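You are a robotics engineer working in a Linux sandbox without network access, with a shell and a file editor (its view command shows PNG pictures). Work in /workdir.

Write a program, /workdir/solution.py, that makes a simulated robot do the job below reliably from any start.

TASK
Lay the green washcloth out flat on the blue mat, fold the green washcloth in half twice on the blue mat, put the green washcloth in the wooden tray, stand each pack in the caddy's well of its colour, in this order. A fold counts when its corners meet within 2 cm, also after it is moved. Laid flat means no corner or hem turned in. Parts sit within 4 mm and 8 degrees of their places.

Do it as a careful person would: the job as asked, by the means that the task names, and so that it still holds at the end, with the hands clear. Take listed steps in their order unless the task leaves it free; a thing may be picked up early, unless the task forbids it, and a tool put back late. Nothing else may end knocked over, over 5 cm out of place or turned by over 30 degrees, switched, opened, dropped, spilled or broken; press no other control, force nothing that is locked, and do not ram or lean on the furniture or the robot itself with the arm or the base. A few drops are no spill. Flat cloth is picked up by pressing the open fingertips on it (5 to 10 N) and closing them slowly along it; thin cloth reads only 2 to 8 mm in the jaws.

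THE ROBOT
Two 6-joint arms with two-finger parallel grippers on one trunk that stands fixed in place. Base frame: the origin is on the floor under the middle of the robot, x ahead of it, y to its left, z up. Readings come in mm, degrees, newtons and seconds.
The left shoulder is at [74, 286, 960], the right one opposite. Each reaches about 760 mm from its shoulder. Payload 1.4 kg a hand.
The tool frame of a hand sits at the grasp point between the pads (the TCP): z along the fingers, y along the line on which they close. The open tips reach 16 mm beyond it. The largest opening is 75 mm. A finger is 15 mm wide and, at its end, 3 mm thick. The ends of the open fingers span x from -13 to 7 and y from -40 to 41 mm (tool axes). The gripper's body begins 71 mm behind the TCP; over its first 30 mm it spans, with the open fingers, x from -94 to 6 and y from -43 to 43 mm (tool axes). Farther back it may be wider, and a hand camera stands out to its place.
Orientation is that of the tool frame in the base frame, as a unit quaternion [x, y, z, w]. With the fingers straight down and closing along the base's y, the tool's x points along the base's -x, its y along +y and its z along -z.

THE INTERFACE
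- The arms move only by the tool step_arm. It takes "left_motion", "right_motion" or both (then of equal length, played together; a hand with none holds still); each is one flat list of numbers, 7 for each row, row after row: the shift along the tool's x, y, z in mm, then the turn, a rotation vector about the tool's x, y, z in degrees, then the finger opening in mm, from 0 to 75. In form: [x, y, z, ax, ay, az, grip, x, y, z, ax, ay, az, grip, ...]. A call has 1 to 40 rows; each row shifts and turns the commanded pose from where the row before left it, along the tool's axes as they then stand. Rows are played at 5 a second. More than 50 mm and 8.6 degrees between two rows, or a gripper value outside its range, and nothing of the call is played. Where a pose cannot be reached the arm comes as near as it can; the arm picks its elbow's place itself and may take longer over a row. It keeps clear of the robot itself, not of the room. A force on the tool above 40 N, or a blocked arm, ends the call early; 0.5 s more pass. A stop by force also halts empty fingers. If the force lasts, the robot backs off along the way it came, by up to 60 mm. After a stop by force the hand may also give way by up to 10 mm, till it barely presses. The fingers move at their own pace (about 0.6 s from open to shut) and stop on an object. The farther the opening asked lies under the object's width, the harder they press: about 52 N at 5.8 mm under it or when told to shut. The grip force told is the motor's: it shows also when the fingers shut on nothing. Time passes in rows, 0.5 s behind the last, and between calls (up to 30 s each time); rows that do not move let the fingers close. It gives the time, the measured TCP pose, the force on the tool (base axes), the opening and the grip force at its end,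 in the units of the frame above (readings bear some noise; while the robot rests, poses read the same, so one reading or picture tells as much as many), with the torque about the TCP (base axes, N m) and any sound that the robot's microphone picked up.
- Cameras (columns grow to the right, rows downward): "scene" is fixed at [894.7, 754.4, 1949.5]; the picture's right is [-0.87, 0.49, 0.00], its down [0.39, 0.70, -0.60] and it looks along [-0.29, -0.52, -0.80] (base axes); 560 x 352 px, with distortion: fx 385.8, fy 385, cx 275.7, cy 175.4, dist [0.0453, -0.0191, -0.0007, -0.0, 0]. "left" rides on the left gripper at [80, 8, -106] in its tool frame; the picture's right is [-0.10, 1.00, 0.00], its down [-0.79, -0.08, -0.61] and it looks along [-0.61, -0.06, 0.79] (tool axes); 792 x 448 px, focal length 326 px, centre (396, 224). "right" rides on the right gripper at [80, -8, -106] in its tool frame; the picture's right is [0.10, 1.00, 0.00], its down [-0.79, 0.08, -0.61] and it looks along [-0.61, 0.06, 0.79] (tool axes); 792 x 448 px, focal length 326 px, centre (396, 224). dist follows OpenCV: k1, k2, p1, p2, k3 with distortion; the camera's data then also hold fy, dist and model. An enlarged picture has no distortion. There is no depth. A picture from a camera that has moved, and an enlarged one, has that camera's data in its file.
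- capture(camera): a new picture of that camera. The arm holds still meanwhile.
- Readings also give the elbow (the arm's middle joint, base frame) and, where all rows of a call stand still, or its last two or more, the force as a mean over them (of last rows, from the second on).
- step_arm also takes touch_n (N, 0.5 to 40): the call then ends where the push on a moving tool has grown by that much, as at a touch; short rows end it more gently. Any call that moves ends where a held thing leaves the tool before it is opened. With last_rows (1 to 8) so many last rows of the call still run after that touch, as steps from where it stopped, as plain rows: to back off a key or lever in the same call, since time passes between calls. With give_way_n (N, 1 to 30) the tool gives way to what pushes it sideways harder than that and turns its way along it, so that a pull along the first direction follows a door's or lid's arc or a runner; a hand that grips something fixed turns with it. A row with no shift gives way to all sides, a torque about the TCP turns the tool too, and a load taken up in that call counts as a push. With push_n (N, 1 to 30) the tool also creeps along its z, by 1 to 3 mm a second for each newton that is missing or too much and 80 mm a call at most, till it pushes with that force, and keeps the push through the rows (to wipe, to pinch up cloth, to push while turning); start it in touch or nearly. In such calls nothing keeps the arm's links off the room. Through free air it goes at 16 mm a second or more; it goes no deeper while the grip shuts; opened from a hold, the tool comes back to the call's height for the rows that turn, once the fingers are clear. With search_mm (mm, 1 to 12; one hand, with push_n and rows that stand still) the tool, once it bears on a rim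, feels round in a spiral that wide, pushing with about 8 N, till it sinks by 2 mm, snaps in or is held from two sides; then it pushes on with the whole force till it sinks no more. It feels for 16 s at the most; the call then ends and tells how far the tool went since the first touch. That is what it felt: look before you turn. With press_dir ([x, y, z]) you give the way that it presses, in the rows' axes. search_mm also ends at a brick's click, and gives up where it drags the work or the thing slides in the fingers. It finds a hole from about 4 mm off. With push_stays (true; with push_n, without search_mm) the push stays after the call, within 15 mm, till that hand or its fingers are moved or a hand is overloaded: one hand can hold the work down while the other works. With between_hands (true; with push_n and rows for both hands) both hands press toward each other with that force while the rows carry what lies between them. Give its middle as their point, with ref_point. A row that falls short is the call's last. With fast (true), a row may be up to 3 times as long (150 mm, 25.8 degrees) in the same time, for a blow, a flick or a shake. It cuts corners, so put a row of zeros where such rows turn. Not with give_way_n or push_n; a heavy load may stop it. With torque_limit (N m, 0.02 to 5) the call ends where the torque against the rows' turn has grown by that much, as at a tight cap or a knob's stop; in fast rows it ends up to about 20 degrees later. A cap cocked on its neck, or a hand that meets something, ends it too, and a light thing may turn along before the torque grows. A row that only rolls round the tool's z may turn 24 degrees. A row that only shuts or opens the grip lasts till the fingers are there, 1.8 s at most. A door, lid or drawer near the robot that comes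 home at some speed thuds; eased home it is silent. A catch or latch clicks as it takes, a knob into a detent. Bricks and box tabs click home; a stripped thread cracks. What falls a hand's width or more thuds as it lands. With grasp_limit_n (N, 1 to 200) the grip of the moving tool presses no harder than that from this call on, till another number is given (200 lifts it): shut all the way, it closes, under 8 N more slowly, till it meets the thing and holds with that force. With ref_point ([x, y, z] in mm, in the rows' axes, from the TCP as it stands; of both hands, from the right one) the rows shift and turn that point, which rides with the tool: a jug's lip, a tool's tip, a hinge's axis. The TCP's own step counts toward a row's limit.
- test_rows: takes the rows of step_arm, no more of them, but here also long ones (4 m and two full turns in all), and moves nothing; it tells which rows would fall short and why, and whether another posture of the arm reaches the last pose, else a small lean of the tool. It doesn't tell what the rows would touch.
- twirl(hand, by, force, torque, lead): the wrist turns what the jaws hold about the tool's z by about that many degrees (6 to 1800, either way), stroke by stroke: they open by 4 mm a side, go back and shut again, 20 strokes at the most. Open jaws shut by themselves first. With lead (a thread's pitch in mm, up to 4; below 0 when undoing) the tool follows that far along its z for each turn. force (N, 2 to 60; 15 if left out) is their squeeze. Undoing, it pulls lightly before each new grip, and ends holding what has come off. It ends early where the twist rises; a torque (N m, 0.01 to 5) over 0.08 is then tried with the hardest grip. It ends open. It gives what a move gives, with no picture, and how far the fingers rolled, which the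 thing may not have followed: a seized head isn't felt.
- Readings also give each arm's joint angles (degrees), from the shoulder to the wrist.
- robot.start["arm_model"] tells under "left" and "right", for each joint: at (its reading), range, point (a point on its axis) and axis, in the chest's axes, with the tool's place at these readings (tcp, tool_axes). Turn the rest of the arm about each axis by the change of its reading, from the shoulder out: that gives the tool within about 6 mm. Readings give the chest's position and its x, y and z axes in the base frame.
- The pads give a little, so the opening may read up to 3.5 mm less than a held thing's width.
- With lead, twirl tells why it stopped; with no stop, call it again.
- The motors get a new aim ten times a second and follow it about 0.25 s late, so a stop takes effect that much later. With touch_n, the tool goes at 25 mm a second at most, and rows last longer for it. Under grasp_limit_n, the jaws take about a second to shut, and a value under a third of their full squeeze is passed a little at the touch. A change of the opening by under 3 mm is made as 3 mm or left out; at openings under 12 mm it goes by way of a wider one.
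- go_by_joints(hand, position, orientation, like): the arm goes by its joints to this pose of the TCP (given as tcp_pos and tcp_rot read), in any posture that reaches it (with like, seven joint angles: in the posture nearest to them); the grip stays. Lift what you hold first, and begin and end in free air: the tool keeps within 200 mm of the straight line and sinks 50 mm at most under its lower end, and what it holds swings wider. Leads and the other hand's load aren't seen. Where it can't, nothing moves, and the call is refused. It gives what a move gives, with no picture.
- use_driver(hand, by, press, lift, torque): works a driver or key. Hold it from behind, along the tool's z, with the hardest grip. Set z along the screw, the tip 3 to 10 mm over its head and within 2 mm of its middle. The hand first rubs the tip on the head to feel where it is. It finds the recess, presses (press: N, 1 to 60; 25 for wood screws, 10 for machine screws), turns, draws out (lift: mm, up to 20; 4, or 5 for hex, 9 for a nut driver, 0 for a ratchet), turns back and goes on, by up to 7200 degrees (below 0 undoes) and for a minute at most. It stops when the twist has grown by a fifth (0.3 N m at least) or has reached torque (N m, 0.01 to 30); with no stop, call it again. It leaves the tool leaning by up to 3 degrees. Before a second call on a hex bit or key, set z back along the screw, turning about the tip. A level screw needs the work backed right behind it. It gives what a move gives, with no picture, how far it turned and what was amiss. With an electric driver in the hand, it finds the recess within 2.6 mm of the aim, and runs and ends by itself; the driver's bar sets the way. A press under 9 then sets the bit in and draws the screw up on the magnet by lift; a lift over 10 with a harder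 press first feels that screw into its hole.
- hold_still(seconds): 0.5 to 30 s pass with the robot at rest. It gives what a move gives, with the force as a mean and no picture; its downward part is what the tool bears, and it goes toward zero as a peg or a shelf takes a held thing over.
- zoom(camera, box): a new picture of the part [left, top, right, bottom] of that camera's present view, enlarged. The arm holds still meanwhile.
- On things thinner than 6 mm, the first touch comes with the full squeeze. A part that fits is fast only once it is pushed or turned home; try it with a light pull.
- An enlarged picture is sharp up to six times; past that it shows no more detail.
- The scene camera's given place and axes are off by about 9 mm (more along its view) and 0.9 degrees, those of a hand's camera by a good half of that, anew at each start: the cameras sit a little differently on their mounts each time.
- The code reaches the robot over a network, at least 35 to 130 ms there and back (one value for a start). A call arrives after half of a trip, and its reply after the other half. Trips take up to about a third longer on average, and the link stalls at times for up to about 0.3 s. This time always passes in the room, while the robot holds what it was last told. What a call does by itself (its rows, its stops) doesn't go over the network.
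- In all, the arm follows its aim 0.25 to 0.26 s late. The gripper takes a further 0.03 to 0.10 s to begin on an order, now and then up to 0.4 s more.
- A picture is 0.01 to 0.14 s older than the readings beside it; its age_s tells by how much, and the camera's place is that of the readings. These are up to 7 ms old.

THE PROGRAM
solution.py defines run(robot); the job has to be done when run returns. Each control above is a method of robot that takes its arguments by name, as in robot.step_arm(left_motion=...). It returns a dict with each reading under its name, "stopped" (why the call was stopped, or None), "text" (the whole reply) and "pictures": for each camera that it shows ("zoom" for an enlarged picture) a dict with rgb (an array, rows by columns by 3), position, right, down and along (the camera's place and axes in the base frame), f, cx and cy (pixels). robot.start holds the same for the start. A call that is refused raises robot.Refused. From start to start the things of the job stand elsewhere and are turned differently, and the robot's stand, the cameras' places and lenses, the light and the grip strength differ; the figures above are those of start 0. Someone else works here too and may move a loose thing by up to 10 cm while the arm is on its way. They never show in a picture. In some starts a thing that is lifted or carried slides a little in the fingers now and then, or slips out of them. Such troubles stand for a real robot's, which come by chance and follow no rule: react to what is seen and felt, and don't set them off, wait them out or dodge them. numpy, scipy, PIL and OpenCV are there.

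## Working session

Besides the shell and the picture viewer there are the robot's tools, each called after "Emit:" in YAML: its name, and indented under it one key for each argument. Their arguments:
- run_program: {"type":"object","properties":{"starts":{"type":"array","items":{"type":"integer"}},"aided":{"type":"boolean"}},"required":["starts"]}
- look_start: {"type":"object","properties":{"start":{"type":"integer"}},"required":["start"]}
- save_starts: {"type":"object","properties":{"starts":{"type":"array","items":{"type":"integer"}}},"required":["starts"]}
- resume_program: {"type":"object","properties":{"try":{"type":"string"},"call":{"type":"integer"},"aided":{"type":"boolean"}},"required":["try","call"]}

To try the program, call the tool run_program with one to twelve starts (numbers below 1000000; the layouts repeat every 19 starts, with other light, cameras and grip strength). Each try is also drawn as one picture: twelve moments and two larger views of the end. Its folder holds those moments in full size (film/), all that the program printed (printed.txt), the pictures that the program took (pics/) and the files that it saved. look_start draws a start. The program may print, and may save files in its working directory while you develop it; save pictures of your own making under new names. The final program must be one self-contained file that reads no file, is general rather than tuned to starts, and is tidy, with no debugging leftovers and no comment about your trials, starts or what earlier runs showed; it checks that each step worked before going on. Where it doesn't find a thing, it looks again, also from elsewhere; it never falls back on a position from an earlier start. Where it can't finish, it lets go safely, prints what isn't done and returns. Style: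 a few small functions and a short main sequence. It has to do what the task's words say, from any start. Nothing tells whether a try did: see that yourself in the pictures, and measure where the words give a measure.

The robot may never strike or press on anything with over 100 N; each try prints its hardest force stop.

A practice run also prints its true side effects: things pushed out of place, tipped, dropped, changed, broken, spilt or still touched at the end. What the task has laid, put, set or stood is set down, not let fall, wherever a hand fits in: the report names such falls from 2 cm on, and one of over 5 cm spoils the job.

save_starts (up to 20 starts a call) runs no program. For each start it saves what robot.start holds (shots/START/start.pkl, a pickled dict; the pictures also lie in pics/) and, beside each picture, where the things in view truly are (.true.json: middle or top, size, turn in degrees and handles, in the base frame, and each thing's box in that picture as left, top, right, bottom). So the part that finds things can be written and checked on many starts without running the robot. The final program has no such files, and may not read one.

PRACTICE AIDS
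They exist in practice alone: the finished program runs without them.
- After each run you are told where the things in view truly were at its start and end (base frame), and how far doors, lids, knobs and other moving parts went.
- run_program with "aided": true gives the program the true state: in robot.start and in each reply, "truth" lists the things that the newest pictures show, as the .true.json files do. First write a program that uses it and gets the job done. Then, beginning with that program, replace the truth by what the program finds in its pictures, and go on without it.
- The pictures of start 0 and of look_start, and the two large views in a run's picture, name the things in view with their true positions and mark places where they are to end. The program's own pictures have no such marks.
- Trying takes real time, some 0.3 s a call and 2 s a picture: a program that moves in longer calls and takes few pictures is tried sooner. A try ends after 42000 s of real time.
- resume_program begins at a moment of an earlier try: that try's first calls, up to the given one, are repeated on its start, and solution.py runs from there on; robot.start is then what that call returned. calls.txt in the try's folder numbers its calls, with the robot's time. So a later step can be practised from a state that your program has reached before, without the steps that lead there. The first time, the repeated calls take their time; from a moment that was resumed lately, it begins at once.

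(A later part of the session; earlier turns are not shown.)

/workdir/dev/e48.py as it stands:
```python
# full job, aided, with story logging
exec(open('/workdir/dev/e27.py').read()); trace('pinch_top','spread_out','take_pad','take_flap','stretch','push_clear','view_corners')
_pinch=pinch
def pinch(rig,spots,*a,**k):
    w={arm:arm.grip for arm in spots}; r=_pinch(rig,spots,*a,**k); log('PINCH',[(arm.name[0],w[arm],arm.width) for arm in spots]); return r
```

```bash
cd /workdir && cat src/e_clothsight.py; cat dev/harness.py; cat dev/e59.py; cat dev/lib.py
```

```text
# ---------------------------------------------------------------- seeing the cloth and the tray

CLOTH, TRAY, TRAY_TOP, TRAY_FLOOR = 254.0, 205.0, TABLE + 40, TABLE + 5
ONE_LAYER, TWO_LAYERS, FOUR_LAYERS = (TABLE + 4,), (TABLE + 7,), (TABLE + 6, TABLE + 16)    # heights of the outline


def is_cloth(view):
    red, green, blue = cv2.split(cv2.GaussianBlur(view.rgb, (0, 0), 0.8).astype(float))
    return green - np.maximum(red, blue) > 0.15 * green + 2


def is_tray(view):
    red, _, blue = cv2.split(cv2.GaussianBlur(view.rgb, (0, 0), 1.0) + 1.0)
    warmth = np.log(red / blue)
    warmth -= np.median(np.r_[0, warmth[is_wood(view)]])
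    return morph(morph((warmth > 0.21) & (warmth < 0.7) & view.coloured(26, 16, 20), cv2.MORPH_CLOSE, 5), cv2.MORPH_OPEN, 5)


class Shape:
    """An outline on the table, counter-clockwise, with the smallest rectangle round it."""

    def __init__(self, outline, levels, unseen):
        self.levels, self.unseen = levels, unseen
        self.area = cv2.contourArea(outline.astype(np.float32), oriented=True)
        outline, self.area = outline[::1 if self.area > 0 else -1], abs(self.area)
        run = np.r_[0, np.cumsum(norm(np.diff(outline, axis=0)))]
        self.outline = np.array([np.interp(np.arange(0, run[-1], 2.0), run, part) for part in outline.T]).T
        centre, size, yaw = cv2.minAreaRect(self.outline.astype(np.float32))
        self.centre, self.yaw = np.array(centre), wrap(yaw, 90)
        self.size = np.array(size if abs(wrap(yaw, 180)) < 45 else size[::-1])
        self.box = rectangle(self.centre, self.size, self.yaw)      # near right, far right, far left, near left

    def angles(self, reach):
        """The inner angle at each point, between the chords to the points so many mm before and after it."""
        before, after = (np.roll(self.outline, k * reach // 2, 0) - self.outline for k in (1, -1))
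        return (heading(before.T) - heading(after.T)) % 360

    def corners(self):
        """The outline's corners in their order, as (index, the way inward, how unlike a cloth's own corner it is)."""
        fine, wide = self.angles(10), self.angles(28)
        both, found = fine + wide, []
        for k in np.nonzero((both == minimum_filter1d(both, 21, mode='wrap')) & (wide < 132))[0]:
            flanks = self.outline[[k - 17, (k + 17) % len(both)]] - self.outline[k]
            found.append((k, unit(unit(flanks).sum(0)), max(0, fine[k] - 100) + abs(wide[k] - 85)))
        return found

    def tip(self, outward):
        return self.outline[(self.outline @ toward(outward)).argmax()]

    def squared(self, outward):
        """The corner of the box round that part of the outline which lies farthest in a heading from the shape's own."""
        axes, signs = turn('z', self.yaw)[:2, :2], np.sign(toward(outward))
        part = self.outline[norm(self.outline - self.tip(self.yaw + outward)) < 40]
        return axes @ (signs * (part @ axes * signs).max(0))

    def tips(self):
        """The outline's points that lie farthest toward the box's corners."""
        return np.array([self.tip(self.yaw + angle) for angle in (-135, -45, 45, 135)])

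    def fills(self, low, high, slack):
        """Whether it is a rectangle with sides in these ranges, whose corners lack no more than the slack."""
        lacking = max(norm(self.outline - corner).min() for corner in self.box)
        return bool(np.all((self.size > low) & (self.size < high)) and lacking < slack and not len(self.unseen))


def shapes(rig, views, is_thing, levels):
    """The things of one colour to the left of the packs, the largest first; each part is taken from the best picture."""
    step, layers = 2.0, []
    grids = np.array([level_grid(rig.mat[:2] - [330, 200], rig.mat[:2] + [420, 660], step, z) for z in levels])
    for view in views:
        thing = is_thing(view)
        shown = seen_on(view, ~hidden_by_hand(view, 18) | thing & ~hidden_by_hand(view, 0), grids).all(0)
        layers.append((shown, shown * sample(thing, view.pixels(grids)).min(0)))
    known, cover = np.zeros(grids.shape[1:3], bool), np.zeros(grids.shape[1:3])
    for shown, thing in sorted(layers, key=lambda layer: -layer[1].sum()):
        known, cover = known | shown, np.where(known, cover, thing)
    cover, found = cv2.GaussianBlur(cover, (0, 0), 0.6), []
    for cells in outlines(cover > 0.5, 4000 / step ** 2):
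        cut = sample(morph(~known, cv2.MORPH_DILATE, 5), cells) > 0.5
        outline = grids[0, 0, 0, :2] + step * sharpen_outline(cells, cover, 2.0)[0][:, ::-1]
        found.append(Shape(outline, levels, outline[cut & (cut.sum() > 3)]))
    return found


def best_view(rig, arm, points):
    """The pose from which a camera sees most of the points past shut or open fingers, from as steeply as may be."""
    view, opened = (blank_view(arm, parked(arm), width) for width in (0, 75))
    free, (place, axes) = ~hidden_by_hand(view, 18) | ~hidden_by_hand(opened, 18), arm.camera_mount(arm.errors)
    middle, options = (points.min(0) + points.max(0)) / 2, []
    for off, tilt, ahead, aside in itertools.product(range(-90, 91, 30), range(-30, 41, 10), (22, 28, 34), (-18, 0, 18)):
        R = facing(arm.bearing(middle) + off, tilt)
        ray, view.axes = R @ turn('y', -ahead) @ turn('x', aside)[:, 2], R @ axes
        for height in (280, 320, 360, 400, 440) if ray[2] < -0.5 else ():
            view.place = middle + ray * height / ray[2]
            pixels = view.pixels(points)
            columns, rows = pixels[view.inside(pixels, 6)].astype(int).T
            cost = np.degrees(np.arccos(-ray[2])) + 0.02 * height + 0.04 * abs(off) + 0.1 * abs(aside)
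            options.append((cost - 160 * free[rows, columns].sum() / len(points), (view.place - R @ place, R)))
    for _, pose in sorted(options, key=lambda option: option[0]):
        if pose[0][0] > 225 and arm.side * pose[0][1] > -90 and arm.reaches(pose, 5) and clearance(pose, 75, []) > 40:
            return pose
    raise GiveUp('a part of the table cannot be looked at')


def ring(centre, radius, z):
    return np.array([at(centre + radius * toward(angle), z) for angle in range(0, 360, 10)])


def see(rig, find, places, radius):
    """Look at places in turn until find gives a shape, and then from as many sides as it takes to see all of it."""
    arm, views, places = rig.left, [], list(places)
    wanted = ring(places.pop(0), radius, TABLE)
    for _ in range(len(places) + 4):
        arm.grip = 0.0
        rig.swing({arm: best_view(rig, arm, wanted), rig.right: parked(rig.right)})
        for width in (0, 75):
            if width:
                rig.set_grip([arm], width, rows=4)
            views.append(rig.look(arm))
            shape = find(views)
            if shape is not None and not len(shape.unseen):
                return shape
        if shape is not None:
            wanted = np.concatenate([ring(point, 45, TABLE)[::6] for point in shape.unseen[::1 + len(shape.unseen) // 12]]
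                                    + [ring(shape.centre, shape.size.mean() / 2, TABLE)])
        elif places:
            wanted = ring(places.pop(0), radius, TABLE)
    return shape


def table_places(rig):
    return [rig.mat[:2] + offset for offset in ([0, 0], [-60, 340], [200, 300], [80, 520])]


def see_cloth(rig, levels=ONE_LAYER):
    def find(views):
        return next(iter(shapes(rig, views, is_cloth, levels)), None)

    rough = find([View(rig.robot.capture(camera='scene')['pictures']['scene'])])
    places = table_places(rig) if rough is None else [rough.centre] + table_places(rig)
    cloth = see(rig, find, places, 190 if rough is None else min(190, norm(rough.size) / 2 + 20))
    if cloth is None:
        raise GiveUp('the washcloth was not found')
    return cloth


def fit_tray(shape):
    """How much of the tray's square an outline follows at best, and that square."""
    def score(fits):
        out = np.array([np.abs((shape.outline - fit[:2]) @ turn('z', fit[2])[:2, :2]).max(1) for fit in fits]) - TRAY / 2
        return np.sum(1 / (1 + (out / 5) ** 2), 1) / (2 * TRAY)

    fit, share = max((climb(score, [*shape.centre, shape.yaw + off], [12, 12, 4], 5) for off in (-20, 0, 20)),
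                     key=lambda fit: fit[1])
    return share, Shape(rectangle(fit[:2], (TRAY, TRAY), fit[2])[[0, 1, 2, 3, 0]], shape.levels, shape.unseen[:0])


def tray_in(rig, views):
    """The tray's square, or else a brown shape that is not all seen and may be a part of it."""
    found = [shape for shape in shapes(rig, views, is_tray, (TABLE + 3, TRAY_TOP - 2)) if shape.size.max() < 1.7 * TRAY]
    share, square = max(map(fit_tray, found), key=lambda fit: fit[0], default=(0, None))
    return square if share > 0.66 else next((shape for shape in found if len(shape.unseen)), None)


def see_tray(rig, views=()):
    rough = tray_in(rig, views) or rig.tray
    places = ([rough.centre] if rough else []) + table_places(rig)[::-1]
    tray = see(rig, lambda views: tray_in(rig, views), places, 165)
    if tray is None or len(tray.unseen):
        raise GiveUp('the wooden tray was not found')
    rig.tray = tray


def cloth_edges(view, z):
    """Where a picture's green edges lie if they are at the height z, and which of its pixels are free of the hand."""
    free = ~hidden_by_hand(view, 12)
    edges = np.concatenate([np.zeros((0, 2))] + outlines(is_cloth(view), 300))
    return view.on_level(edges[view.inside(edges, 2) & (sample(free, edges) > 0.5)], z)[:, :2], free


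def free_corner(view, outward, near, radius):
    """The tip of the square corner that sticks out farthest in a heading, near a point; None if there is none."""
    edges, _ = cloth_edges(view, ONE_LAYER[0])
    edges = edges[norm(edges - near[:2]) < radius]
    if len(edges) < 50:
        return None
    tip = edges[(edges @ toward(outward)).argmax()]
    flanks = edges[np.abs(norm(edges - tip) - 15) < 3] - tip
    sides = wrap(heading(flanks.T) - outward + 180)
    if not (sides > 0).any() or not (sides < 0).any() or not 72 < sides.max() - sides.min() < 108:
        return None
    return tip


def tips_near(view, point, radius):
    """The sharp tips of the cloth's outline near a point, in an enlarged picture."""
    found = [Shape(view.on_level(edge, TABLE + 8)[:, :2], (), ()) for edge in outlines(is_cloth(view), 5000)]
    tips = np.concatenate([np.zeros((0, 2))] + [shape.outline[shape.angles(4) < 125] for shape in found])
    return tips[norm(tips - point) < radius]


def is_smooth(view, pad):
    """Whether a picture shows no hem turned back across the pad's top."""
    grid = level_grid(24 - pad.size / 2, pad.size / 2 - 24, 1.0, 0) @ turn('z', pad.yaw).T + at(pad.centre, TABLE + 25)
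    shade = sample(cv2.GaussianBlur(np.log(view.rgb[..., 1] + 8.0), (0, 0), 1.2), view.pixels(grid))
    return np.sum((np.hypot(*np.gradient(shade)) > 0.09) & seen_on(view, ~hidden_by_hand(view, 8), grid)) < 150


def realign(cloth, view, point, radius, guess=np.zeros(3)):
    """How the outline near a point must shift and turn to lie on the edges that a picture shows; None if it won't."""
    edges, free = cloth_edges(view, cloth.levels[0])
    near = cloth.outline[norm(cloth.outline - point) < radius]
    near = near[seen_on(view, free, np.c_[near, np.full(len(near), cloth.levels[0])])] - point
    if len(edges) < 20 or len(near) < 12:
        return None
    tree = cKDTree(edges)

    def score(fits):
        moved = np.array([near @ turn('z', fit[2])[:2, :2].T + fit[:2] for fit in fits])
        gaps = tree.query(point + moved, distance_upper_bound=40)[0]
        return np.mean(1 / (1 + (gaps / 3) ** 2), 1) - norm((fits - guess) * [0.002, 0.002, 0.004])

    fit, agreement = climb(score, guess, [7, 7, 2], 6)
    return fit if agreement > 0.42 else None


# ---------------------------------------------------------------- dev harness
import pickle, time, traceback
np.set_printoptions(suppress=True, linewidth=220, precision=1)
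_LOG = open('log.txt', 'w')
def log(*a):
    print(*a, file=_LOG, flush=True)
class Spy:
    def __init__(s, robot, n=0):
        s.r, s.n, s.start, s.Refused, s.truth, s.t0, s.clock, s.pics = robot, n, robot.start, robot.Refused, {}, time.time(), 0, []
        s.note(robot.start)
    def note(s, rep):
        for t in rep.get('truth') or []: s.truth[t['name']] = t
        s.clock = rep.get('clock', s.clock)
    def __getattr__(s, name):
        f = getattr(s.r, name)
        def g(**k):
            s.n += 1; t = time.time(); rep = f(**k); s.note(rep)
            o = {a: b for a, b in k.items() if 'motion' not in a}
            hs = [a[:-7] for a in k if 'motion' in a]
            extra = [l for l in rep['text'].split('\n') if not l.startswith(('left_', 'right_', 'chest', 'clock', 'left joints allow', 'right joints allow', 'taken')) and 'times; it has' not in l]
            log(f'  #{s.n} t={s.clock} rt={time.time()-t:.1f} {name}', len(k[hs[0]+'_motion'])//7 if hs else '', o or '',
                *([f"{h[0]}:{rep[h+'_tcp_pos']} F{rep[h+'_force']} w{rep[h+'_gripper_width']}" for h in hs] if name == 'step_arm' else []), *extra)
            return rep
        return g
def _plain(o):
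    return {k: v.__dict__ if isinstance(v, (Block, Shape)) else v for k, v in o.__dict__.items() if k not in ('robot', 'left', 'right', 'arms', 'reply', 'play', 'look')}
def save(rig, tag, **more):
    pickle.dump(dict(rig=_plain(rig), arms=[a.__dict__ for a in rig.arms], n=rig.robot.n, truth=rig.robot.truth, more=more), open(f'ck_{tag}.pkl', 'wb'))
    log('CHECKPOINT', tag, rig.robot.n)
def load(robot, path, fresh=None):
    d = pickle.load(open(path, 'rb')); rig = Rig.__new__(Rig); rig.__dict__.update(d['rig'])
    rig.robot = Spy(robot, d['n']); rig.robot.truth = d['truth']
    rig.left, rig.right = rig.arms = Arm('left'), Arm('right')
    for a, s in zip(rig.arms, d['arms']): a.__dict__.update(s); a.errors = np.r_[a.errors, 0, 0][:17]; a.lag, a.droop = JOINT_LAG, np.zeros(6); a.lens = getattr(a, 'lens', None) or dict(f=326, cx=396, cy=224)
    if getattr(rig, 'wall', None) is None: rig.wall = Block([0, rig.mat[1] - 1540], 3000, (4000, 2000))
    elif isinstance(rig.wall, dict): w = rig.wall; rig.wall = Block([0, 0], 0); rig.wall.__dict__.update(w)
    if isinstance(getattr(rig, 'tray', None), dict): w = rig.tray; rig.tray = Shape.__new__(Shape); rig.tray.__dict__.update(w)
    if fresh:
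        rig.robot.n = fresh
        for a in rig.arms: a.read(robot.start); a.forget_command(); a.stopped = True; a.grip = 0.0 if a.width < 15 else min(75.0, a.width)
    return rig, d['more']
def dump_view(v):
    return dict(rgb=v.rgb, focal=v.focal, centre=v.centre, place=v.place, axes=v.axes, arm=getattr(getattr(v, 'arm', None), 'name', None),
                joints=getattr(v, 'joints', None), way=getattr(v, 'way', None), width=getattr(v, 'width', None))
def scene_zoom(rig, point, radius, name=None):
    s = pickle.load(open(rig.start_file, 'rb'))['pictures']['scene'] if hasattr(rig, 'start_file') else rig.scene
    v = View(s); c = v.pixels(np.array(point, float)); r = radius * s['f'] / norm(np.array(point) - v.place)
    box = [int(max(0, c[0]-1.6*r)), int(max(0, c[1]-r)), int(min(560, c[0]+1.6*r)), int(min(352, c[1]+r))]
    p = rig.robot.zoom(camera='scene', box=box)['pictures']['zoom']
    if name: cv2.imwrite(f'z_{name}.png', p['rgb'][..., ::-1])
    return p
def start(robot):
    rig = Rig(Spy(robot)); rig.scene = robot.start['pictures']['scene']
    return rig
def tilt_for(a, p, zs, yaw, least=0):
    for t in range(least, 90, 2):
        if all(a.reaches(tip_pose(p, z, facing(yaw, t))) for z in zs): return facing(yaw, t)
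def cloth_truth(rig, tag=''):
    rig.robot.capture(camera='scene'); t = rig.robot.truth['green washcloth']
    log('CLOTH', tag, t['own_corners'], t['lies_open'], t['top_z']); return np.array(t['own_corners'])
def _brief(x):
    if isinstance(x, (Arm, Pack)): return x.name
    if isinstance(x, Shape): return 'S(%s %s yaw %.1f a %.2f u %d)' % (_brief(x.centre), _brief(x.size), x.yaw, x.area / CLOTH ** 2, len(x.unseen))
    if isinstance(x, np.ndarray): return str(x.round(2 if x.size and np.abs(x).max() <= 1.5 else 1).tolist()) if x.size <= 8 else ('R(%.0f,%.0f)' % (yaw_of(x), tilt_of(x)) if x.shape == (3, 3) else f'<{x.shape}>')
    if isinstance(x, (tuple, list)): return '(' + ' '.join(map(_brief, x[:8])) + ')'
    if isinstance(x, dict): return '{' + ' '.join(_brief(k) + ':' + _brief(v) for k, v in x.items()) + '}'
    if isinstance(x, (float, np.floating)): return '%.2f' % x
    return str(x) if isinstance(x, (int, str, bool, np.bool_, np.integer, type(None))) else '.'
def trace(*names):
    def wrapped(name, f):
        def g(*a, **k):
            r = f(*a, **k); log(name, _brief([x for x in a if _brief(x).strip('(). ')]), '->', _brief(r)); return r
        return g
    for name in names: globals()[name] = wrapped(name, globals()[name])
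def top_view(view, shape, centre=None, half=200, marks=(), scale=1.0, z=744):
    c = shape.centre if centre is None else centre
    g = level_grid(c - half, c + half, 1 / scale, z)[::-1, ::-1]; px = view.pixels(g).astype(np.float32)
    im = cv2.remap(view.rgb[..., ::-1].copy(), px[..., 0], px[..., 1], cv2.INTER_LINEAR)
    P = lambda p: tuple(int(round(v)) for v in ((c + half - p[:2]) * scale)[::-1])
    if shape is not None:
        for p in shape.outline[::2]: cv2.circle(im, P(p), 0, (0, 0, 255), -1)
        for k, inw, b in shape.corners():
            p = shape.outline[k]; cv2.line(im, P(p), P(p + 22 * inw), (255, 255, 255), 1); cv2.putText(im, '%d' % b, P(p - 12 * inw), 0, .45, (0, 255, 255), 1)
    for m in marks: cv2.circle(im, P(np.array(m)), 3, (255, 0, 255), 1)
    return im

def gaps(rig, tag):
    """true corners, near to far"""
    if not rig.robot.truth: return
    rig.robot.capture(camera='scene'); t = rig.robot.truth['green washcloth']; C = np.array(t['own_corners'], float); C[:, :2] += rig.off
    log('TRUE', tag, C.round().astype(int).tolist(), 'mid', np.round(np.array(t['centre']) + at(rig.off, 0)), 'open', t['lies_open'], 'top', t['top_z'], 'spread %.0f' % max(norm(a[:2] - b[:2]) for a in C for b in C)); return C
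def watch_cloth():
    """draw each outline that see_cloth gives"""
    global see_cloth
    inner, count = see_cloth, [0]
    def seen(rig, *a, **k):
        views, lk = [], rig.look
        def look(*b): views.append(lk(*b)); return views[-1]
        rig.look = look
        try: sh = inner(rig, *a, **k)
        finally: del rig.look
        t = rig.robot.truth.get('green washcloth'); C = np.array(t['own_corners'])[:, :2] + rig.off if t else ()
        pickle.dump((sh.__dict__, C), open('sh_%02d.pkl' % (count[0] + 1), 'wb'))
        count[0] += 1; cv2.imwrite('t_%02d.png' % count[0], top_view(views[0], sh, marks=C, z=sh.levels[-1], half=190 if sh.size.max() > 170 else 95, scale=1 if sh.size.max() > 170 else 2))
        log('SEE', count[0], _brief(sh), 'views', len(views), 'lack %.1f fill %.3f' % (max(norm(sh.outline - c).min() for c in sh.box), sh.area / sh.size.prod()), *([np.round(C).astype(int).tolist(), [c[2] for c in t['own_corners']], t['lies_open'], 'spread %.0f' % max(norm(a - b) for a in C for b in C)] if t else []))
        return sh
    see_cloth = seen
def layers(rig, tag, yaw=None):
    """true corners from the bottom up, about their middle, in the axes of yaw"""
    C = gaps(rig, tag)
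    if C is None: return
    P = (C[:, :2] - C[:, :2].mean(0)) @ turn('z', yaw or 0)[:2, :2]
    log('   ', tag, ' '.join('%s(%.0f,%.0f|%d)' % (n, *p, z) for n, p, z in zip('DCBA', P, C[:, 2]))); return C
def job():
    import json, fcntl
    with open('/workdir/dev/queue.json', 'r+') as f:
        fcntl.flock(f, fcntl.LOCK_EX); q = json.load(f); f.seek(0); f.truncate(); json.dump(q[1:], f)
    log('JOB', q[0]); return q[0]
def limit(rig, seconds):
    inner, t0 = rig.play, time.time()
    def play(*a, **k):
        if time.time() - t0 > seconds: raise RuntimeError('time limit')
        return inner(*a, **k)
    rig.play = play
def resume(robot, *paths):
    """the checkpoint whose joints match the start"""
    import glob, re
    def miss(path):
        d = pickle.load(open(path, 'rb'))
        return sum(norm(a['joints'] - np.delete(np.array(robot.start[a['name'] + '_joint angles'], float), 2)) for a in d['arms'])
    path = min((f for p in paths for f in glob.glob('/workdir/runs/' + p)), key=miss); log('RESUME', path, miss(path))
    rig, more = load(robot, path)
    rig.scene = robot.capture(camera='scene')['pictures']['scene']
    return rig, more
# cloth only, twice: the second time begins from the tray
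exec(open('/workdir/dev/e55.py').read())
def run(robot):
    rig=start(robot); limit(rig,5400)
    try:
        views=calibrate(rig); find_wall(rig,views); T=rig.robot.truth
        rig.off=rig.mat[:2]-np.array(T['blue mat']['top'][:2]); see_tray(rig,views); log('MAT',rig.mat,'TRAY',_brief(rig.tray),T['wooden tray']['centre'][:2]+rig.off,T['wooden tray']['yaw'])
        put_cloth_away(rig); save(rig,'again'); log('AGAIN'); put_cloth_away(rig); save(rig,'packs'); stand_down(rig); print('done')
    except Exception as e:
        log(traceback.format_exc()); print('EXC',e)
import json,glob,pickle,os,sys
exec(''.join(open(f).read() for f in sorted(glob.glob('/workdir/src/[a-y]_*.py'))))
sys.path.insert(0,'/workdir/dev')
from mont import mont
np.set_printoptions(suppress=True,linewidth=220,precision=1)
def pic(path):
    d=json.load(open(path[:-4]+'.json')); d['rgb']=cv2.imread(path)[...,::-1].copy(); return d
def undump(d,arms=None):
    v=View(dict(rgb=d['rgb'],f=d['focal'][0],cx=d['centre'][0]+.5,cy=d['centre'][1]+.5),(d['place'],d['axes']))
    v.joints,v.way,v.width=d['joints'],d['way'],d['width']; v.arm=arms[d['arm']] if arms else Arm(d['arm'] or 'left'); return v
def arms_of(ck):
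    d=pickle.load(open(ck,'rb')); A={}
    for s in d['arms']: a=Arm(s['name']); a.errors=np.r_[s['errors'],0,0][:17]; a.lens=s.get('lens'); A[a.name]=a
    return A,d
def run_view(path,arm,width=0):
    """a View with the calibrated pose, from a picture saved by a run"""
    d=pic(path); v=View(d); R=v.axes@arm.mount[1].T; U,_,W=np.linalg.svd(R); R=U@W
    q=arm.inverse((v.place-R@arm.mount[0],R)); v.place,v.axes=arm.camera_pose(arm.true_pose(q,0,arm.errors)); v.arm,v.joints,v.way,v.width=arm,q,np.zeros(6),width
    return v
exec(open('/workdir/dev/draw.py').read())

def rig_of(run):
    A,d=arms_of(sorted(glob.glob(run+'/ck_lay_flat1.pkl'))[0]); rig=Rig.__new__(Rig); rig.__dict__.update(d['rig']); rig.left,rig.right=rig.arms=A['left'],A['right']
    t=rig.tray; rig.tray=Shape.__new__(Shape); rig.tray.__dict__.update(t); w=rig.wall; rig.wall=Block([0,0],0); rig.wall.__dict__.update(w); return rig

def pic_of(run):
    calls=[int(l.split()[0][1:]) for l in open(run+'/log.txt') if l.startswith('  #') and (' capture ' in l or ' zoom ' in l)]
    return dict(zip(calls,sorted(f for f in glob.glob(run+'/pics/*.png') if not f.split('/')[-1].startswith('000'))))
def shape_of(run,n):
    d,C=pickle.load(open(run+'/sh_%02d.pkl'%n,'rb')); s=Shape.__new__(Shape); s.__dict__.update(d); return s,C
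def rect(v,c,half=110,step=0.7,z=747):
    g=level_grid(c-half,c+half,step,z)[::-1,::-1]; px=v.pixels(g).astype(np.float32)
    return cv2.remap(v.rgb[...,::-1].copy(),px[...,0],px[...,1],cv2.INTER_LINEAR),lambda p:tuple(int(round(x)) for x in ((c+half-p[:2])/step)[::-1])
def realigns(run):
    """each realign call of a run: stage, shape, true corners, view, point, fit"""
    import re
    rig=rig_of(run); P=pic_of(run); n=call=w=0; stage=''
    for l in open(run+'/log.txt'):
        if l.startswith('SEE'): n=int(l.split()[1])
        if l.startswith('CHECKPOINT'): stage=l.split()[1]; k=0
        if l.startswith('  #'):
            call=int(l.split()[0][1:]); m=re.findall(r' w(-?[\d.]+)',l); w=float(m[0]) if m else w
        if l.startswith('realign'):
            f=P[call]; arm=rig.left if 'left' in f else rig.right; s,C=shape_of(run,n); k+=1
            yield stage,k,s,C,run_view(f,arm,w),np.array(eval(re.search(r'\) (\[.*?\]) 100',l)[1])),eval(l.split('->')[1])
```

```bash
cd /workdir && python3 dev/story.py '120*' | cut -c1-900; cat dev/e55.py; cat dev/story.py
```

```text
120_start52 1:.57 (r50>4.1) DRAG 2:.84 (l48>3.7 r48>3.9) SPREAD_OUT 3:.99 (l48>4.4 r48>3.9) h- h- h- h- h- h- h- h- h- h- h- h- SPREAD_OUT FOLD_ONCE! 4:1.00 (l48>5.1 r48>3.9) h- h+ h+ FOLD_ONCE 5:.51 (l58>6.2) FOLD_AGAIN 6:.25 sp8 (l75>8.5) INTO_TRAY 7:.29 sp9 
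  AGAIN 8:.33 sp9 (l30>3.2) DRAG 9:.64 (l30>0.0 r30>3.5) (l35>2.5) SPREAD_OUT STRETCH 10:.57 (l30>0.0 r30>3.5) (l35>3.9) SPREAD_OUT STRETCH 11:.83 (l48>7.8 r48>8.1) SPREAD_OUT 12:.81 (l48>2.5 r48>3.9) SPREAD_OUT 13:1.02 (l48>4.1 r48>3.0) h- h- h- h- h- h- h- h- h- h- h- h- SPREAD_OUT FOLD_ONCE! 14:1.00 (l48>4.6 r48>3.0) h+ h+ h- h+ h+ FOLD_ONCE 15:.52 (l58>6.2) FOLD_AGAIN 16:.27 sp23 (l75>9.4) INTO_TRAY 17:.28 sp22
120_start54 1:.50 (l50>4.0) DRAG 2:.78 (l48>3.7 r48>4.0) SPREAD_OUT 3:1.02 (l48>4.0 r48>4.0) h- h- h+ h+ FOLD_ONCE 4:.51 (l58>6.5) FOLD_AGAIN 5:.26 sp12 (l75>7.8) INTO_TRAY 6:.25 sp24 
  AGAIN 7:.29 sp24 (l30>4.0) DRAG 8:.46 (l30>0.0 r30>3.1) (l35>1.6) STRETCH! 9:.53 (l30>4.3 r30>0.0) (r35>3.7) STRETCH! 10:.34 (l50>8.4) DRAG 11:.37 (l50>8.4) DRAG 12:.30 (l50>4.7) DRAG 13:.42 SLIDE 14:.44 (l30>3.4 r30>0.0) (r35>3.4) SPREAD_OUT STRETCH 15:.44 (l30>4.7 r30>0.0) (r35>4.0) SPREAD_OUT STRETCH 16:.46 (l30>4.0 r30>2.2) SPREAD_OUT STRETCH 17:.81 (l48>4.7 r48>7.1) SPREAD_OUT 18:.78 (l48>6.2 r48>3.4) SPREAD_OUT 19:.77 (l48>6.2 r48>4.0) SPREAD_OUT 20:.77 (l48>4.0 r48>4.0) SPREAD_OUT 21:1.02 (l48>3.7 r48>4.3) h+ h+ FOLD_ONCE 22:.51 (l58>8.1) FOLD_AGAIN 23:.26 sp14 (l75>8.4) INTO_TRAY 24:.27 sp12
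120_start55 1:.58 (r50>4.2) DRAG 2:.85 (l48>4.2 r48>3.8) SPREAD_OUT 3:1.00 (l48>6.5 r48>3.8) h- h+ h+ FOLD_ONCE 4:.51 SLIDE FOLD_AGAIN! 5:.51 (r58>8.0) FOLD_AGAIN 6:.26 sp15 (l75>10.3) INTO_TRAY 7:.29 sp28 
  AGAIN 8:.34 sp28 9:.34 sp28 10:.34 sp28 11:.34 sp28 12:.34 sp28 13:.34 sp28 14:.34 sp28 15:.34 sp28 16:.34 sp28 17:.34 sp28 18:.34 sp28 19:.34 sp28 20:.34 sp28 21:.34 sp28 22:.34 sp28 23:.34 sp28 24:.34 sp28 25:.34 sp28 26:.34 sp28 27:.34 sp28 28:.34 sp28 29:.34 sp28 30:.34 sp28 31:.35 sp28 32:.34 sp28 33:.34 sp28 34:.34 sp28 35:.34 sp28 36:.34 sp28 37:.34 sp28 <run_path>.GiveUp: the washcloth could not be laid flat
120_start56 1:.51 (l50>4.0) DRAG 2:.81 (l30>0.0 r30>2.1) (l35>2.9) SPREAD_OUT STRETCH 3:.57 (l30>2.7 r30>4.8) SPREAD_OUT STRETCH 4:.71 (l48>6.3 r48>4.2) SPREAD_OUT 5:.81 (l48>3.6 r48>3.8) SPREAD_OUT 6:1.00 (l48>4.2 r48>3.8) h- h+ h+ FOLD_ONCE 7:.51 SLIDE FOLD_AGAIN! 8:.51 (r58>8.0) FOLD_AGAIN 9:.27 sp17 [STOP #258] [STOP #259] [STOP #260] [STOP #261] [STOP #263] (l75>5.2) [STOP #266] INTO_TRAY! 10:.27 sp18 11:.29 sp18 (r30>0.0) (r35>2.1) DRAG 12:.29 sp20 (r30>4.4) DRAG 13:.43 SLIDE 14:.41 (l30>4.0 r30>2.1) SPREAD_OUT STRETCH 15:.44 (l30>3.6 r30>6.7) (r25>3.1) SPREAD_OUT STRETCH 16:1.01 SLIDE 17:1.00 (l48>4.0 r48>2.9) h- h+ h+ FOLD_ONCE 18:.52 (l58>7.8) FOLD_AGAIN 19:.26 sp14 (l75>8.8) INTO_TRAY 20:.27 sp14 
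  AGAIN 21:.30 sp14 (l30>3.8) DRAG 22:.47 (l30>0.0 r30>4.0) (l35>3.1) SPREAD_OUT STRETCH 23:.55 (l30>0.0 r30>0.0) (l35>3.4 r35>4.8) SPREAD_OUT STRETCH 24:.42 (l30>4.0 r30>4.0) SPREAD_OUT STRETCH 25:.51 (r50>3.8) DRAG 26:.56 SLIDE 27:.56 (l30>3.8 r30>4.6) SPREAD_OUT STRETCH 28:.55 (l30>4.2 r30>4.6) SPREAD_OUT STRETCH 29:.55 (l30>3.8 r30>3.8) SPREAD_OUT STRETCH 30:1.02 SLIDE 31:1.00 (l48>4.8 r48>3.1) h- h- h- h- h+ h+ FOLD_ONCE 32:.52 SLIDE FOLD_AGAIN! 33:.52 (l58>6.5) FOLD_AGAIN 34:.25 sp13 (l75>8.8) INTO_TRAY 35:.27 sp12
120_start59 1:.49 (l50>4.0) DRAG 2:.83 (l48>3.4 r48>5.2) SPREAD_OUT 3:1.00 (l48>4.0 r48>2.9) h- h+ h+ FOLD_ONCE 4:.52 (l58>7.0) FOLD_AGAIN 5:.25 sp12 (l75>8.8) INTO_TRAY 6:.31 sp18 
  AGAIN 7:.35 sp18 (l30>4.5) DRAG 8:.28 (l30>3.2) DRAG 9:.34 SLIDE 10:.35 (l30>3.6 r30>4.5) SPREAD_OUT! STRETCH! 11:.43 (l30>3.8 r30>3.4) STRETCH! 12:.33 (l50>5.0) DRAG 13:.47 (l50>6.8) DRAG 14:.29 (l30>5.9 r30>5.2) (l25>4.3 r25>2.0) SPREAD_OUT STRETCH 15:.68 (l48>3.4 r48>4.0) SPREAD_OUT 16:1.00 (l48>5.2 r48>4.1) h- h- h- h- h+ h+ FOLD_ONCE 17:.52 (l58>6.5) FOLD_AGAIN 18:.25 sp14 (l75>7.9) INTO_TRAY 19:.29 sp11
120_start60 1:.53 (l50>3.9) DRAG 2:.80 (l48>4.5 r48>4.0) SPREAD_OUT 3:1.00 (l48>4.9 r48>3.6) h- h- h- h+ h+ FOLD_ONCE 4:.51 (l58>6.2) FOLD_AGAIN 5:.25 sp14 (l75>8.6) INTO_TRAY 6:.29 sp7 
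  AGAIN 7:.33 sp7 (l30>3.6) [STOP #193] DRAG! 8:.36 SLIDE 9:.37 (l30>3.2 r30>7.2) (r25>5.9) (r21>3.1) SPREAD_OUT STRETCH 10:.65 (l48>3.5 r48>3.8) SPREAD_OUT 11:1.01 FOLD_ONCE! 12:1.01 FOLD_ONCE! 13:1.01 FOLD_ONCE! 14:1.00 FOLD_ONCE! 15:1.01 FOLD_ONCE! 16:1.01 FOLD_ONCE! 17:1.01 FOLD_ONCE! 18:1.00 FOLD_ONCE! 19:1.00 FOLD_ONCE! 20:1.01 FOLD_ONCE! 21:1.01 FOLD_ONCE! 22:1.01 FOLD_ONCE! 23:1.00 FOLD_ONCE! 24:1.00 25:1.01 FOLD_ONCE! 26:1.01 FOLD_ONCE! 27:1.01 FOLD_ONCE! 28:1.01 FOLD_ONCE! 29:1.01 FOLD_ONCE! 30:1.01 FOLD_ONCE! 31:1.01 FOLD_ONCE! 32:1.01 FOLD_ONCE! 33:1.01 FOLD_ONCE! 34:1.01 FOLD_ONCE! 35:1.01 FOLD_ONCE! 36:1.01 <run_path>.GiveUp: the washcloth could not be folded and put
120_start61 1:.59 (l50>4.7) DRAG 2:.71 (l48>2.7 r48>4.3) SPREAD_OUT 3:1.00 (l48>3.1 r48>4.3) h+ h+ h+ h+ h+ FOLD_ONCE 4:.52 SLIDE FOLD_AGAIN! 5:.52 (l58>7.4) FOLD_AGAIN 6:.27 sp24 7:.29 sp24 (r30>3.9) DRAG 8:.54 SLIDE 9:.55 (l30>2.3 r30>2.7) SPREAD_OUT STRETCH 10:.60 (l30>4.3 r30>0.0) (r35>4.3) SPREAD_OUT STRETCH 11:.55 (l30>2.7 r30>3.5) SPREAD_OUT STRETCH 12:.55 (l50>4.3) DRAG 13:.39 (l50>5.1) DRAG 14:.48 SLIDE 15:.47 (l30>4.3 r30>3.1) SPREAD_OUT STRETCH 16:.56 (l30>3.9 r30>2.7) STRETCH! 17:.30 (r50>7.8) DRAG 18:.38 SLIDE 19:.38 (l30>2.0 r30>0.0) (r35>3.9) SPREAD_OUT STRETCH 20:.69 (l48>3.5 r48>3.1) SPREAD_OUT 21:.98 (l30>3.5 r30>3.9) SPREAD_OUT STRETCH 22:1.03 SLIDE 23:1.02 (l48>3.1 r48>4.3) h- h- h- h- h+ h- FOLD_ONCE 24:.51 SLIDE FOLD_AGAIN! 25:.51 (l58>8.2) FOLD_AGAIN 26:.27 sp12 (l75>8.2) INTO_TRAY 27:.28 sp27 
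  AGAIN 28:.31 sp27 (l30>5.1) (l25>4.3) DRAG 29:.29 sp57 (l30>4.3) DRAG 30:.57 (l30>0.0 r30>4.7) (l35>4.3) SPREAD_OUT STRETCH 31:.70 (l48>4.3 r48>3.5) SPREAD_OUT 32:.92 (l48>6.2 r48>5.9) SPREAD_OUT 33:.82 (l48>7.0 r48>5.1) SPREAD_OUT 34:.88 (l48>3.9 r48>3.5) SPREAD_OUT 35:.91 (l48>5.9 r48>6.2) SPREAD_OUT 36:.89 (l30>3.1 r30>6.2) (r25>3.5) SPREAD_OUT STRETCH 37:.92 (l48>6.6 r48>6.6) SPREAD_OUT 38:.89 (l48>4.3 r48>3.5) SPREAD_OUT 39:.91 (l48>4.3 r48>3.9) SPREAD_OUT 40:.90 (l48>3.9 r48>4.3) SPREAD_OUT 41:.91 (l30>3.5 r30>3.5) SPREAD_OUT STRETCH 42:.81 (l48>3.9 r48>7.0) SPREAD_OUT 43:.77 (l48>7.0 r48>7.0) SPREAD_OUT 44:.77 (l48>7.4 r48>7.0) SPREAD_OUT 45:.73 (l48>7.4 r48>7.0) SPREAD_OUT 46:.76 (l30>6.2 r30>5.5) (l25>0.0 r25>3.5) (l29>2.7) RuntimeError: time limit
120_start62 1:.49 (l50>3.8) DRAG 2:.79 (l48>4.5 r48>3.8) SPREAD_OUT 3:.98 (l48>5.2 r48>3.5) h- h- h- h+ h+ FOLD_ONCE 4:.50 (l58>6.8) FOLD_AGAIN 5:.25 sp12 (l75>8.8) INTO_TRAY 6:.26 sp12 
  AGAIN 7:.29 sp12 (l30>4.0) DRAG 8:.55 (l30>0.0 r30>0.0) (l35>3.2 r35>3.2) SPREAD_OUT STRETCH 9:.61 (l48>4.8 r48>3.8) SPREAD_OUT 10:.90 (l48>3.8 r48>4.0) SPREAD_OUT 11:.99 FOLD_ONCE! 12:.99 FOLD_ONCE! 13:.99 FOLD_ONCE! 14:.99 FOLD_ONCE! 15:.99 FOLD_ONCE! 16:.99 FOLD_ONCE! 17:.99 (l48>4.0 r48>4.0) h- h+ h+ FOLD_ONCE 18:.51 (l58>7.2) FOLD_AGAIN 19:.26 sp11 (l75>8.0) INTO_TRAY 20:.28 sp20
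# full job, aided, story logging, pad verdicts
exec(open('/workdir/dev/e48.py').read()); trace('is_pad','is_smooth','is_in_tray')
# one line per see: outcome and the action after it
import sys,glob,re
for run in sorted(r for p in sys.argv[1:] for r in glob.glob('runs/'+p)):
    out=[]
    for l in open(run+'/log.txt'):
        w=l.split()
        if l.startswith('SEE'): out.append('%s:%s'%(w[1],re.search(r' a (\S+)',l)[1].lstrip('0'))+(' sp%s'%w[-1] if w[-2]=='spread' and int(w[-1])<70 else ''))
        elif l.startswith(('CYCLE','AGAIN')): out.append("\n  "+l.strip())
        elif l.startswith('PINCH'): out.append('('+' '.join('%s%.0f>%.1f'%p for p in eval(l[6:].replace('np.float64','')))+')')
        elif l.startswith('free_hem'): out.append('h-' if 'None' in l.split('->')[1] else 'h+')
        elif re.match(r'(drag|slide|stretch|spread_out|fold_once|fold_again|into_tray) ',l): out.append(w[0].upper()+('' if 'True' in w[-1] else '!'))
        elif l.startswith('move_pack'): out.append('P+' if 'True' in w[-1] else 'P-')
        elif l.startswith('push_clear'): out.append('PUSH')
        elif l.startswith('VERDICT'): out.append(l.strip())
        elif re.match(r'[<\w>.]*(Error|GiveUp)',l): out.append(l.strip()[:60])
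        elif 'stopped in' in l and 'held thing' not in l or 'short' in l: out.append('[STOP %s]'%w[0])
    print(run[5:],' '.join(out))
```

```bash
cd /workdir && cat src/h_packs.py | head -150; ls runs | tail -30
```

```text
# ---------------------------------------------------------------- standing the packs in their wells

PACK_GRIP = 36.0        # newtons
PACKS_TOP = WELL_FLOOR + 110


def update_wells(packs, seen):
    """The wells keep their pattern: move it as a whole to where most of them were seen, and add the new ones."""
    pairs = [(pack.well, well) for pack, well in zip(packs, seen) if pack.well is not None and well is not None]
    if len(pairs) >= 3:
        old, new = (np.array(side) @ [1, 1j] for side in zip(*pairs))
        turns = [((new[j] - new[i]) / (old[j] - old[i]), i) for i, j in itertools.permutations(range(len(old)), 2)]
        agree = max((np.abs((old - old[i]) * spin / abs(spin) + new[i] - new) < 5 for spin, i in turns), key=np.sum)
        old, new = old[agree], new[agree]
        spin = np.exp(1j * np.angle(np.vdot(old - old.mean(), new - new.mean())))
        for pack in packs:
            if pack.well is not None and agree.sum() >= 3:
                moved = (pack.well @ [1, 1j] - old.mean()) * spin + new.mean()
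                pack.well = np.array([moved.real, moved.imag])
    for pack, well in zip(packs, seen):
        pack.well = well if pack.well is None else pack.well


def take_stock(rig, packs):
    """Look over the table's right side, from more places while a pack or a well is missing."""
    views = []
    for count, offset in enumerate(((-130, -340), (60, -350), (-170, -230), (-60, -60), (-180, -450), (200, -380), (150, -80))):
        views += survey(rig, rig.right, at(rig.mat[:2] + offset, CADDY_TOP), 2, 440)
        if count == 0 or not views:
            continue
        find_wall(rig, views)
        low, high = np.array([rig.mat[0] - 240, rig.wall.centre[1] + 1000]), rig.mat[:2] + [420, 170]
        update_wells(packs, [find_well(views, pack, low, high)[0] for pack in packs])
        for pack in packs:
            foot, axis, match = find_pack(views, pack, low, high)
            if match > 0.22 and axis[2] < 1:
                middle = foot + axis * pack.height / 2
                close = survey(rig, rig.right, middle, 3, 370)
                if len(close) > 1:
                    foot, axis, match = find_pack(close, pack, middle[:2] - 110, middle[:2] + 110)
            pack.foot, pack.axis = (foot, axis) if match > 0.22 else (None, None)
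        if all(pack.foot is not None and pack.well is not None for pack in packs):
            return


def obstacles(rig, packs, but, caddy_top=CADDY_TOP):
    wells = np.array([pack.well for pack in packs if pack.well is not None])
    along = np.linalg.svd(wells - wells.mean(0))[2][0]
    caddy = Block(wells.mean(0), caddy_top, (204, 152), heading(along))
    return [rig.wall, caddy] + [block for pack in packs if pack is not but for block in pack.blocks()]


def pose_cost(arm, pose, width, blocks):
    """How awkward and how tight it is to come down to a pose among the wall and the other blocks."""
    if not arm.reaches(pose, 4) or not arm.reaches(shifted(pose, UP * 35), 2):
        return np.inf
    room = min(clearance(pose, width, blocks), blocks[0].distance(arm.wrist_motor(pose)).min())
    roll = abs(wrap(yaw_of(pose[1]) - arm.bearing(pose[0])))
    stretched = not arm.reaches(shifted(pose, at(toward(arm.bearing(pose[0])) * 20, 45)), 2)
    misses = sum(norm(p - pose[0]) < 25 and norm(rotvec(R.T @ pose[1])) < 20 for p, R in arm.misses)
    return np.inf if room < 2 else max(0, 17 - room) ** 2 / 2 + roll / 8 + 30 * stretched + 30 * misses


def best_heading(arm, point, tilt, width, blocks):
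    poses = [(point, facing(arm.bearing(point) + off, tilt)) for off in range(-105, 106, 15)]
    return min(((pose_cost(arm, pose, width, blocks), pose) for pose in poses), key=lambda item: item[0])


def plan_into_well(rig, packs, pack):
    """The cheapest way to take a standing pack to its well, as (cost, opening, grasp, release)."""
    arm, plans = rig.right, []
    around, at_well = obstacles(rig, packs, pack), obstacles(rig, packs, pack, CADDY_TOP - 14)
    for tilt, height in itertools.product(range(0, 57, 7), {max(48, pack.shoulder - 8), max(48, pack.shoulder + 4)}):
        extra = tilt / 4 + (height > pack.shoulder) * 6
        if plans and min(plan[0] for plan in plans) < extra:
            continue
        second, release = best_heading(arm, at(pack.well, WELL_FLOOR + height), tilt, 2 * pack.radius + 9, at_well)
        for spare, dearer in ((18, 0), (10, 12)) if second < np.inf else ():
            first, grasp = best_heading(arm, pack.foot + UP * height, tilt, 2 * pack.radius + spare, around)
            plans.append((first + second + extra + dearer, 2 * pack.radius + spare, grasp, release))
    return min(plans, key=lambda plan: plan[0], default=(np.inf,))


def free_spot(rig, blocks):
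    """A place on the mat with room round it, in easy reach of the right hand."""
    spots = [at((x, rig.mat[1] + y), MAT_TOP) for x in np.arange(rig.mat[0] - 140, 500, 40) for y in (-70, 0, 70)]
    return max(spots, key=lambda p: min(130, *(b.distance(p) for b in blocks)) - abs(norm((p - rig.right.base)[:2]) - 410))


def plan_off_its_side(rig, packs, pack):
    """The cheapest way to stand a fallen pack on the mat, or else to lay it there where it can be taken better."""
    arm, blocks, plans = rig.right, obstacles(rig, packs, pack), []
    spot = free_spot(rig, blocks)
    rise = np.degrees(np.arcsin(pack.axis[2]))
    for part, flip, tilt, askew in itertools.product((0.6, 0.8, 0.35), (1, -1), range(-48, 49, 8), (0, -15, 15, -30, 30)):
        point = pack.foot + pack.axis * part * pack.height + UP * max(0, 21 - pack.radius)
        grasp = point, facing(heading(flip * pack.axis) + askew, tilt)      # the closing jaws turn the pack square to them
        width = min(75.0, 2 * pack.radius + 16 + abs(askew) / 2)
        first = pose_cost(arm, grasp, width, blocks) + 100 * abs(part - 0.6) + 4 * abs(askew)
        if first < np.inf:
            height = (point - pack.foot) @ pack.axis
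            cost, release = best_heading(arm, at(spot, MAT_TOP + height), tilt + (90 - rise) * flip, width, blocks)
            plans.append((first + cost + 2 * max(0, abs(tilt + (90 - rise) * flip) - 40), width, grasp, release))
            for side in (-90, 90):
                release = at(spot, MAT_TOP + max(21, pack.radius)), facing(arm.bearing(spot) + side, tilt - rise * flip)
                plans.append((first + pose_cost(arm, release, width, blocks) + 300 + abs(tilt), width, grasp, release))
    return min(plans, key=lambda plan: plan[0], default=(np.inf,))


def next_move(rig, packs):
    """The pack to move next and its plan: far and right wells come first, and packs that are hemmed in last."""
    waiting = [pack for pack in packs if pack.foot is not None and pack.well is not None and not pack.seated]
    options = []
    for rank, pack in enumerate(sorted(waiting, key=lambda pack: pack.well @ [-3, 1])):
        plan = (plan_into_well if pack.stands else plan_off_its_side)(rig, packs, pack)
        options.append((plan[0] + 25 * rank - 60 * (not pack.stands), pack, plan))
        if options[-1][0] < 25 * (rank + 1):
            break
    cost, pack, plan = min(options, key=lambda option: option[0], default=(np.inf, None, None))
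    return (pack, *plan[1:]) if cost < np.inf else None


def lifted(arm, pose, z):
    return arm.leaned(shifted(pose, UP * max(0, z - pose[0][2])))


def grasp_pack(rig, pack, width, grasp):
    """Take a pack after another look at it; gives its foot and axis in the tool's frame, or None."""
    arm, middle = rig.right, pack.foot + pack.axis * pack.height / 2
    arm.grip = width
    back = pose_to_see(arm, middle, yaw_of(grasp[1]), PACKS_TOP + 55, np.clip(tilt_of(grasp[1]) - 20, 0, 20), 20)
    if not (back and shows(arm, back, middle) and min(clearance(back, width, []), rig.wall_room(arm, back, width)) > 15):
        back = next(iter(viewpoints(rig, arm, middle, 1, 370)), lifted(arm, grasp, PACKS_TOP + 50))
    rig.swing({arm: back})
    for first in (True, False):
        views = [rig.look(arm)]
        foot, axis, match = fit_standing(views, pack, pack.foot) if pack.stands else fit_lying(views, pack, pack.foot, pack.axis)
        if first and (match < 0.25 or norm(foot - pack.foot) > 13):
            return None
        if match > 0.3 and norm(foot - pack.foot) < (13 if first else 7):
            grasp, pack.foot, pack.axis = shifted(grasp, foot - pack.foot), foot, axis
        if first:
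            if not (rig.swing({arm: lifted(arm, grasp, PACKS_TOP + 40)}, rest=0)
                    and rig.move({arm: [lifted(arm, grasp, grasp[0][2] + 35), grasp]}, 10, rest=2)):
                rig.move({arm: [lifted(arm, arm.aim, PACKS_TOP + 50)]}, 15)
                return None
        elif norm(arm.pose[0] - grasp[0]) > 2.5:
            rig.move({arm: [grasp]}, rest=2)
            rig.settle([arm], 1.5, 2)
    rig.set_grip([arm], 0, rows=4, grasp_limit_n=PACK_GRIP)
112_start22
113_start34
114_start29
115_start22
116_start29
117_start22
118_start41
118_start42
118_start45
118_start46
118_start47
118_start48
118_start49
118_start50
118_start51
118_start53
118_start57
118_start58
119_start50
120_start52
120_start54
120_start55
120_start56
120_start59
120_start60
120_start61
120_start62
121_start50
122_start50
123_start50
```

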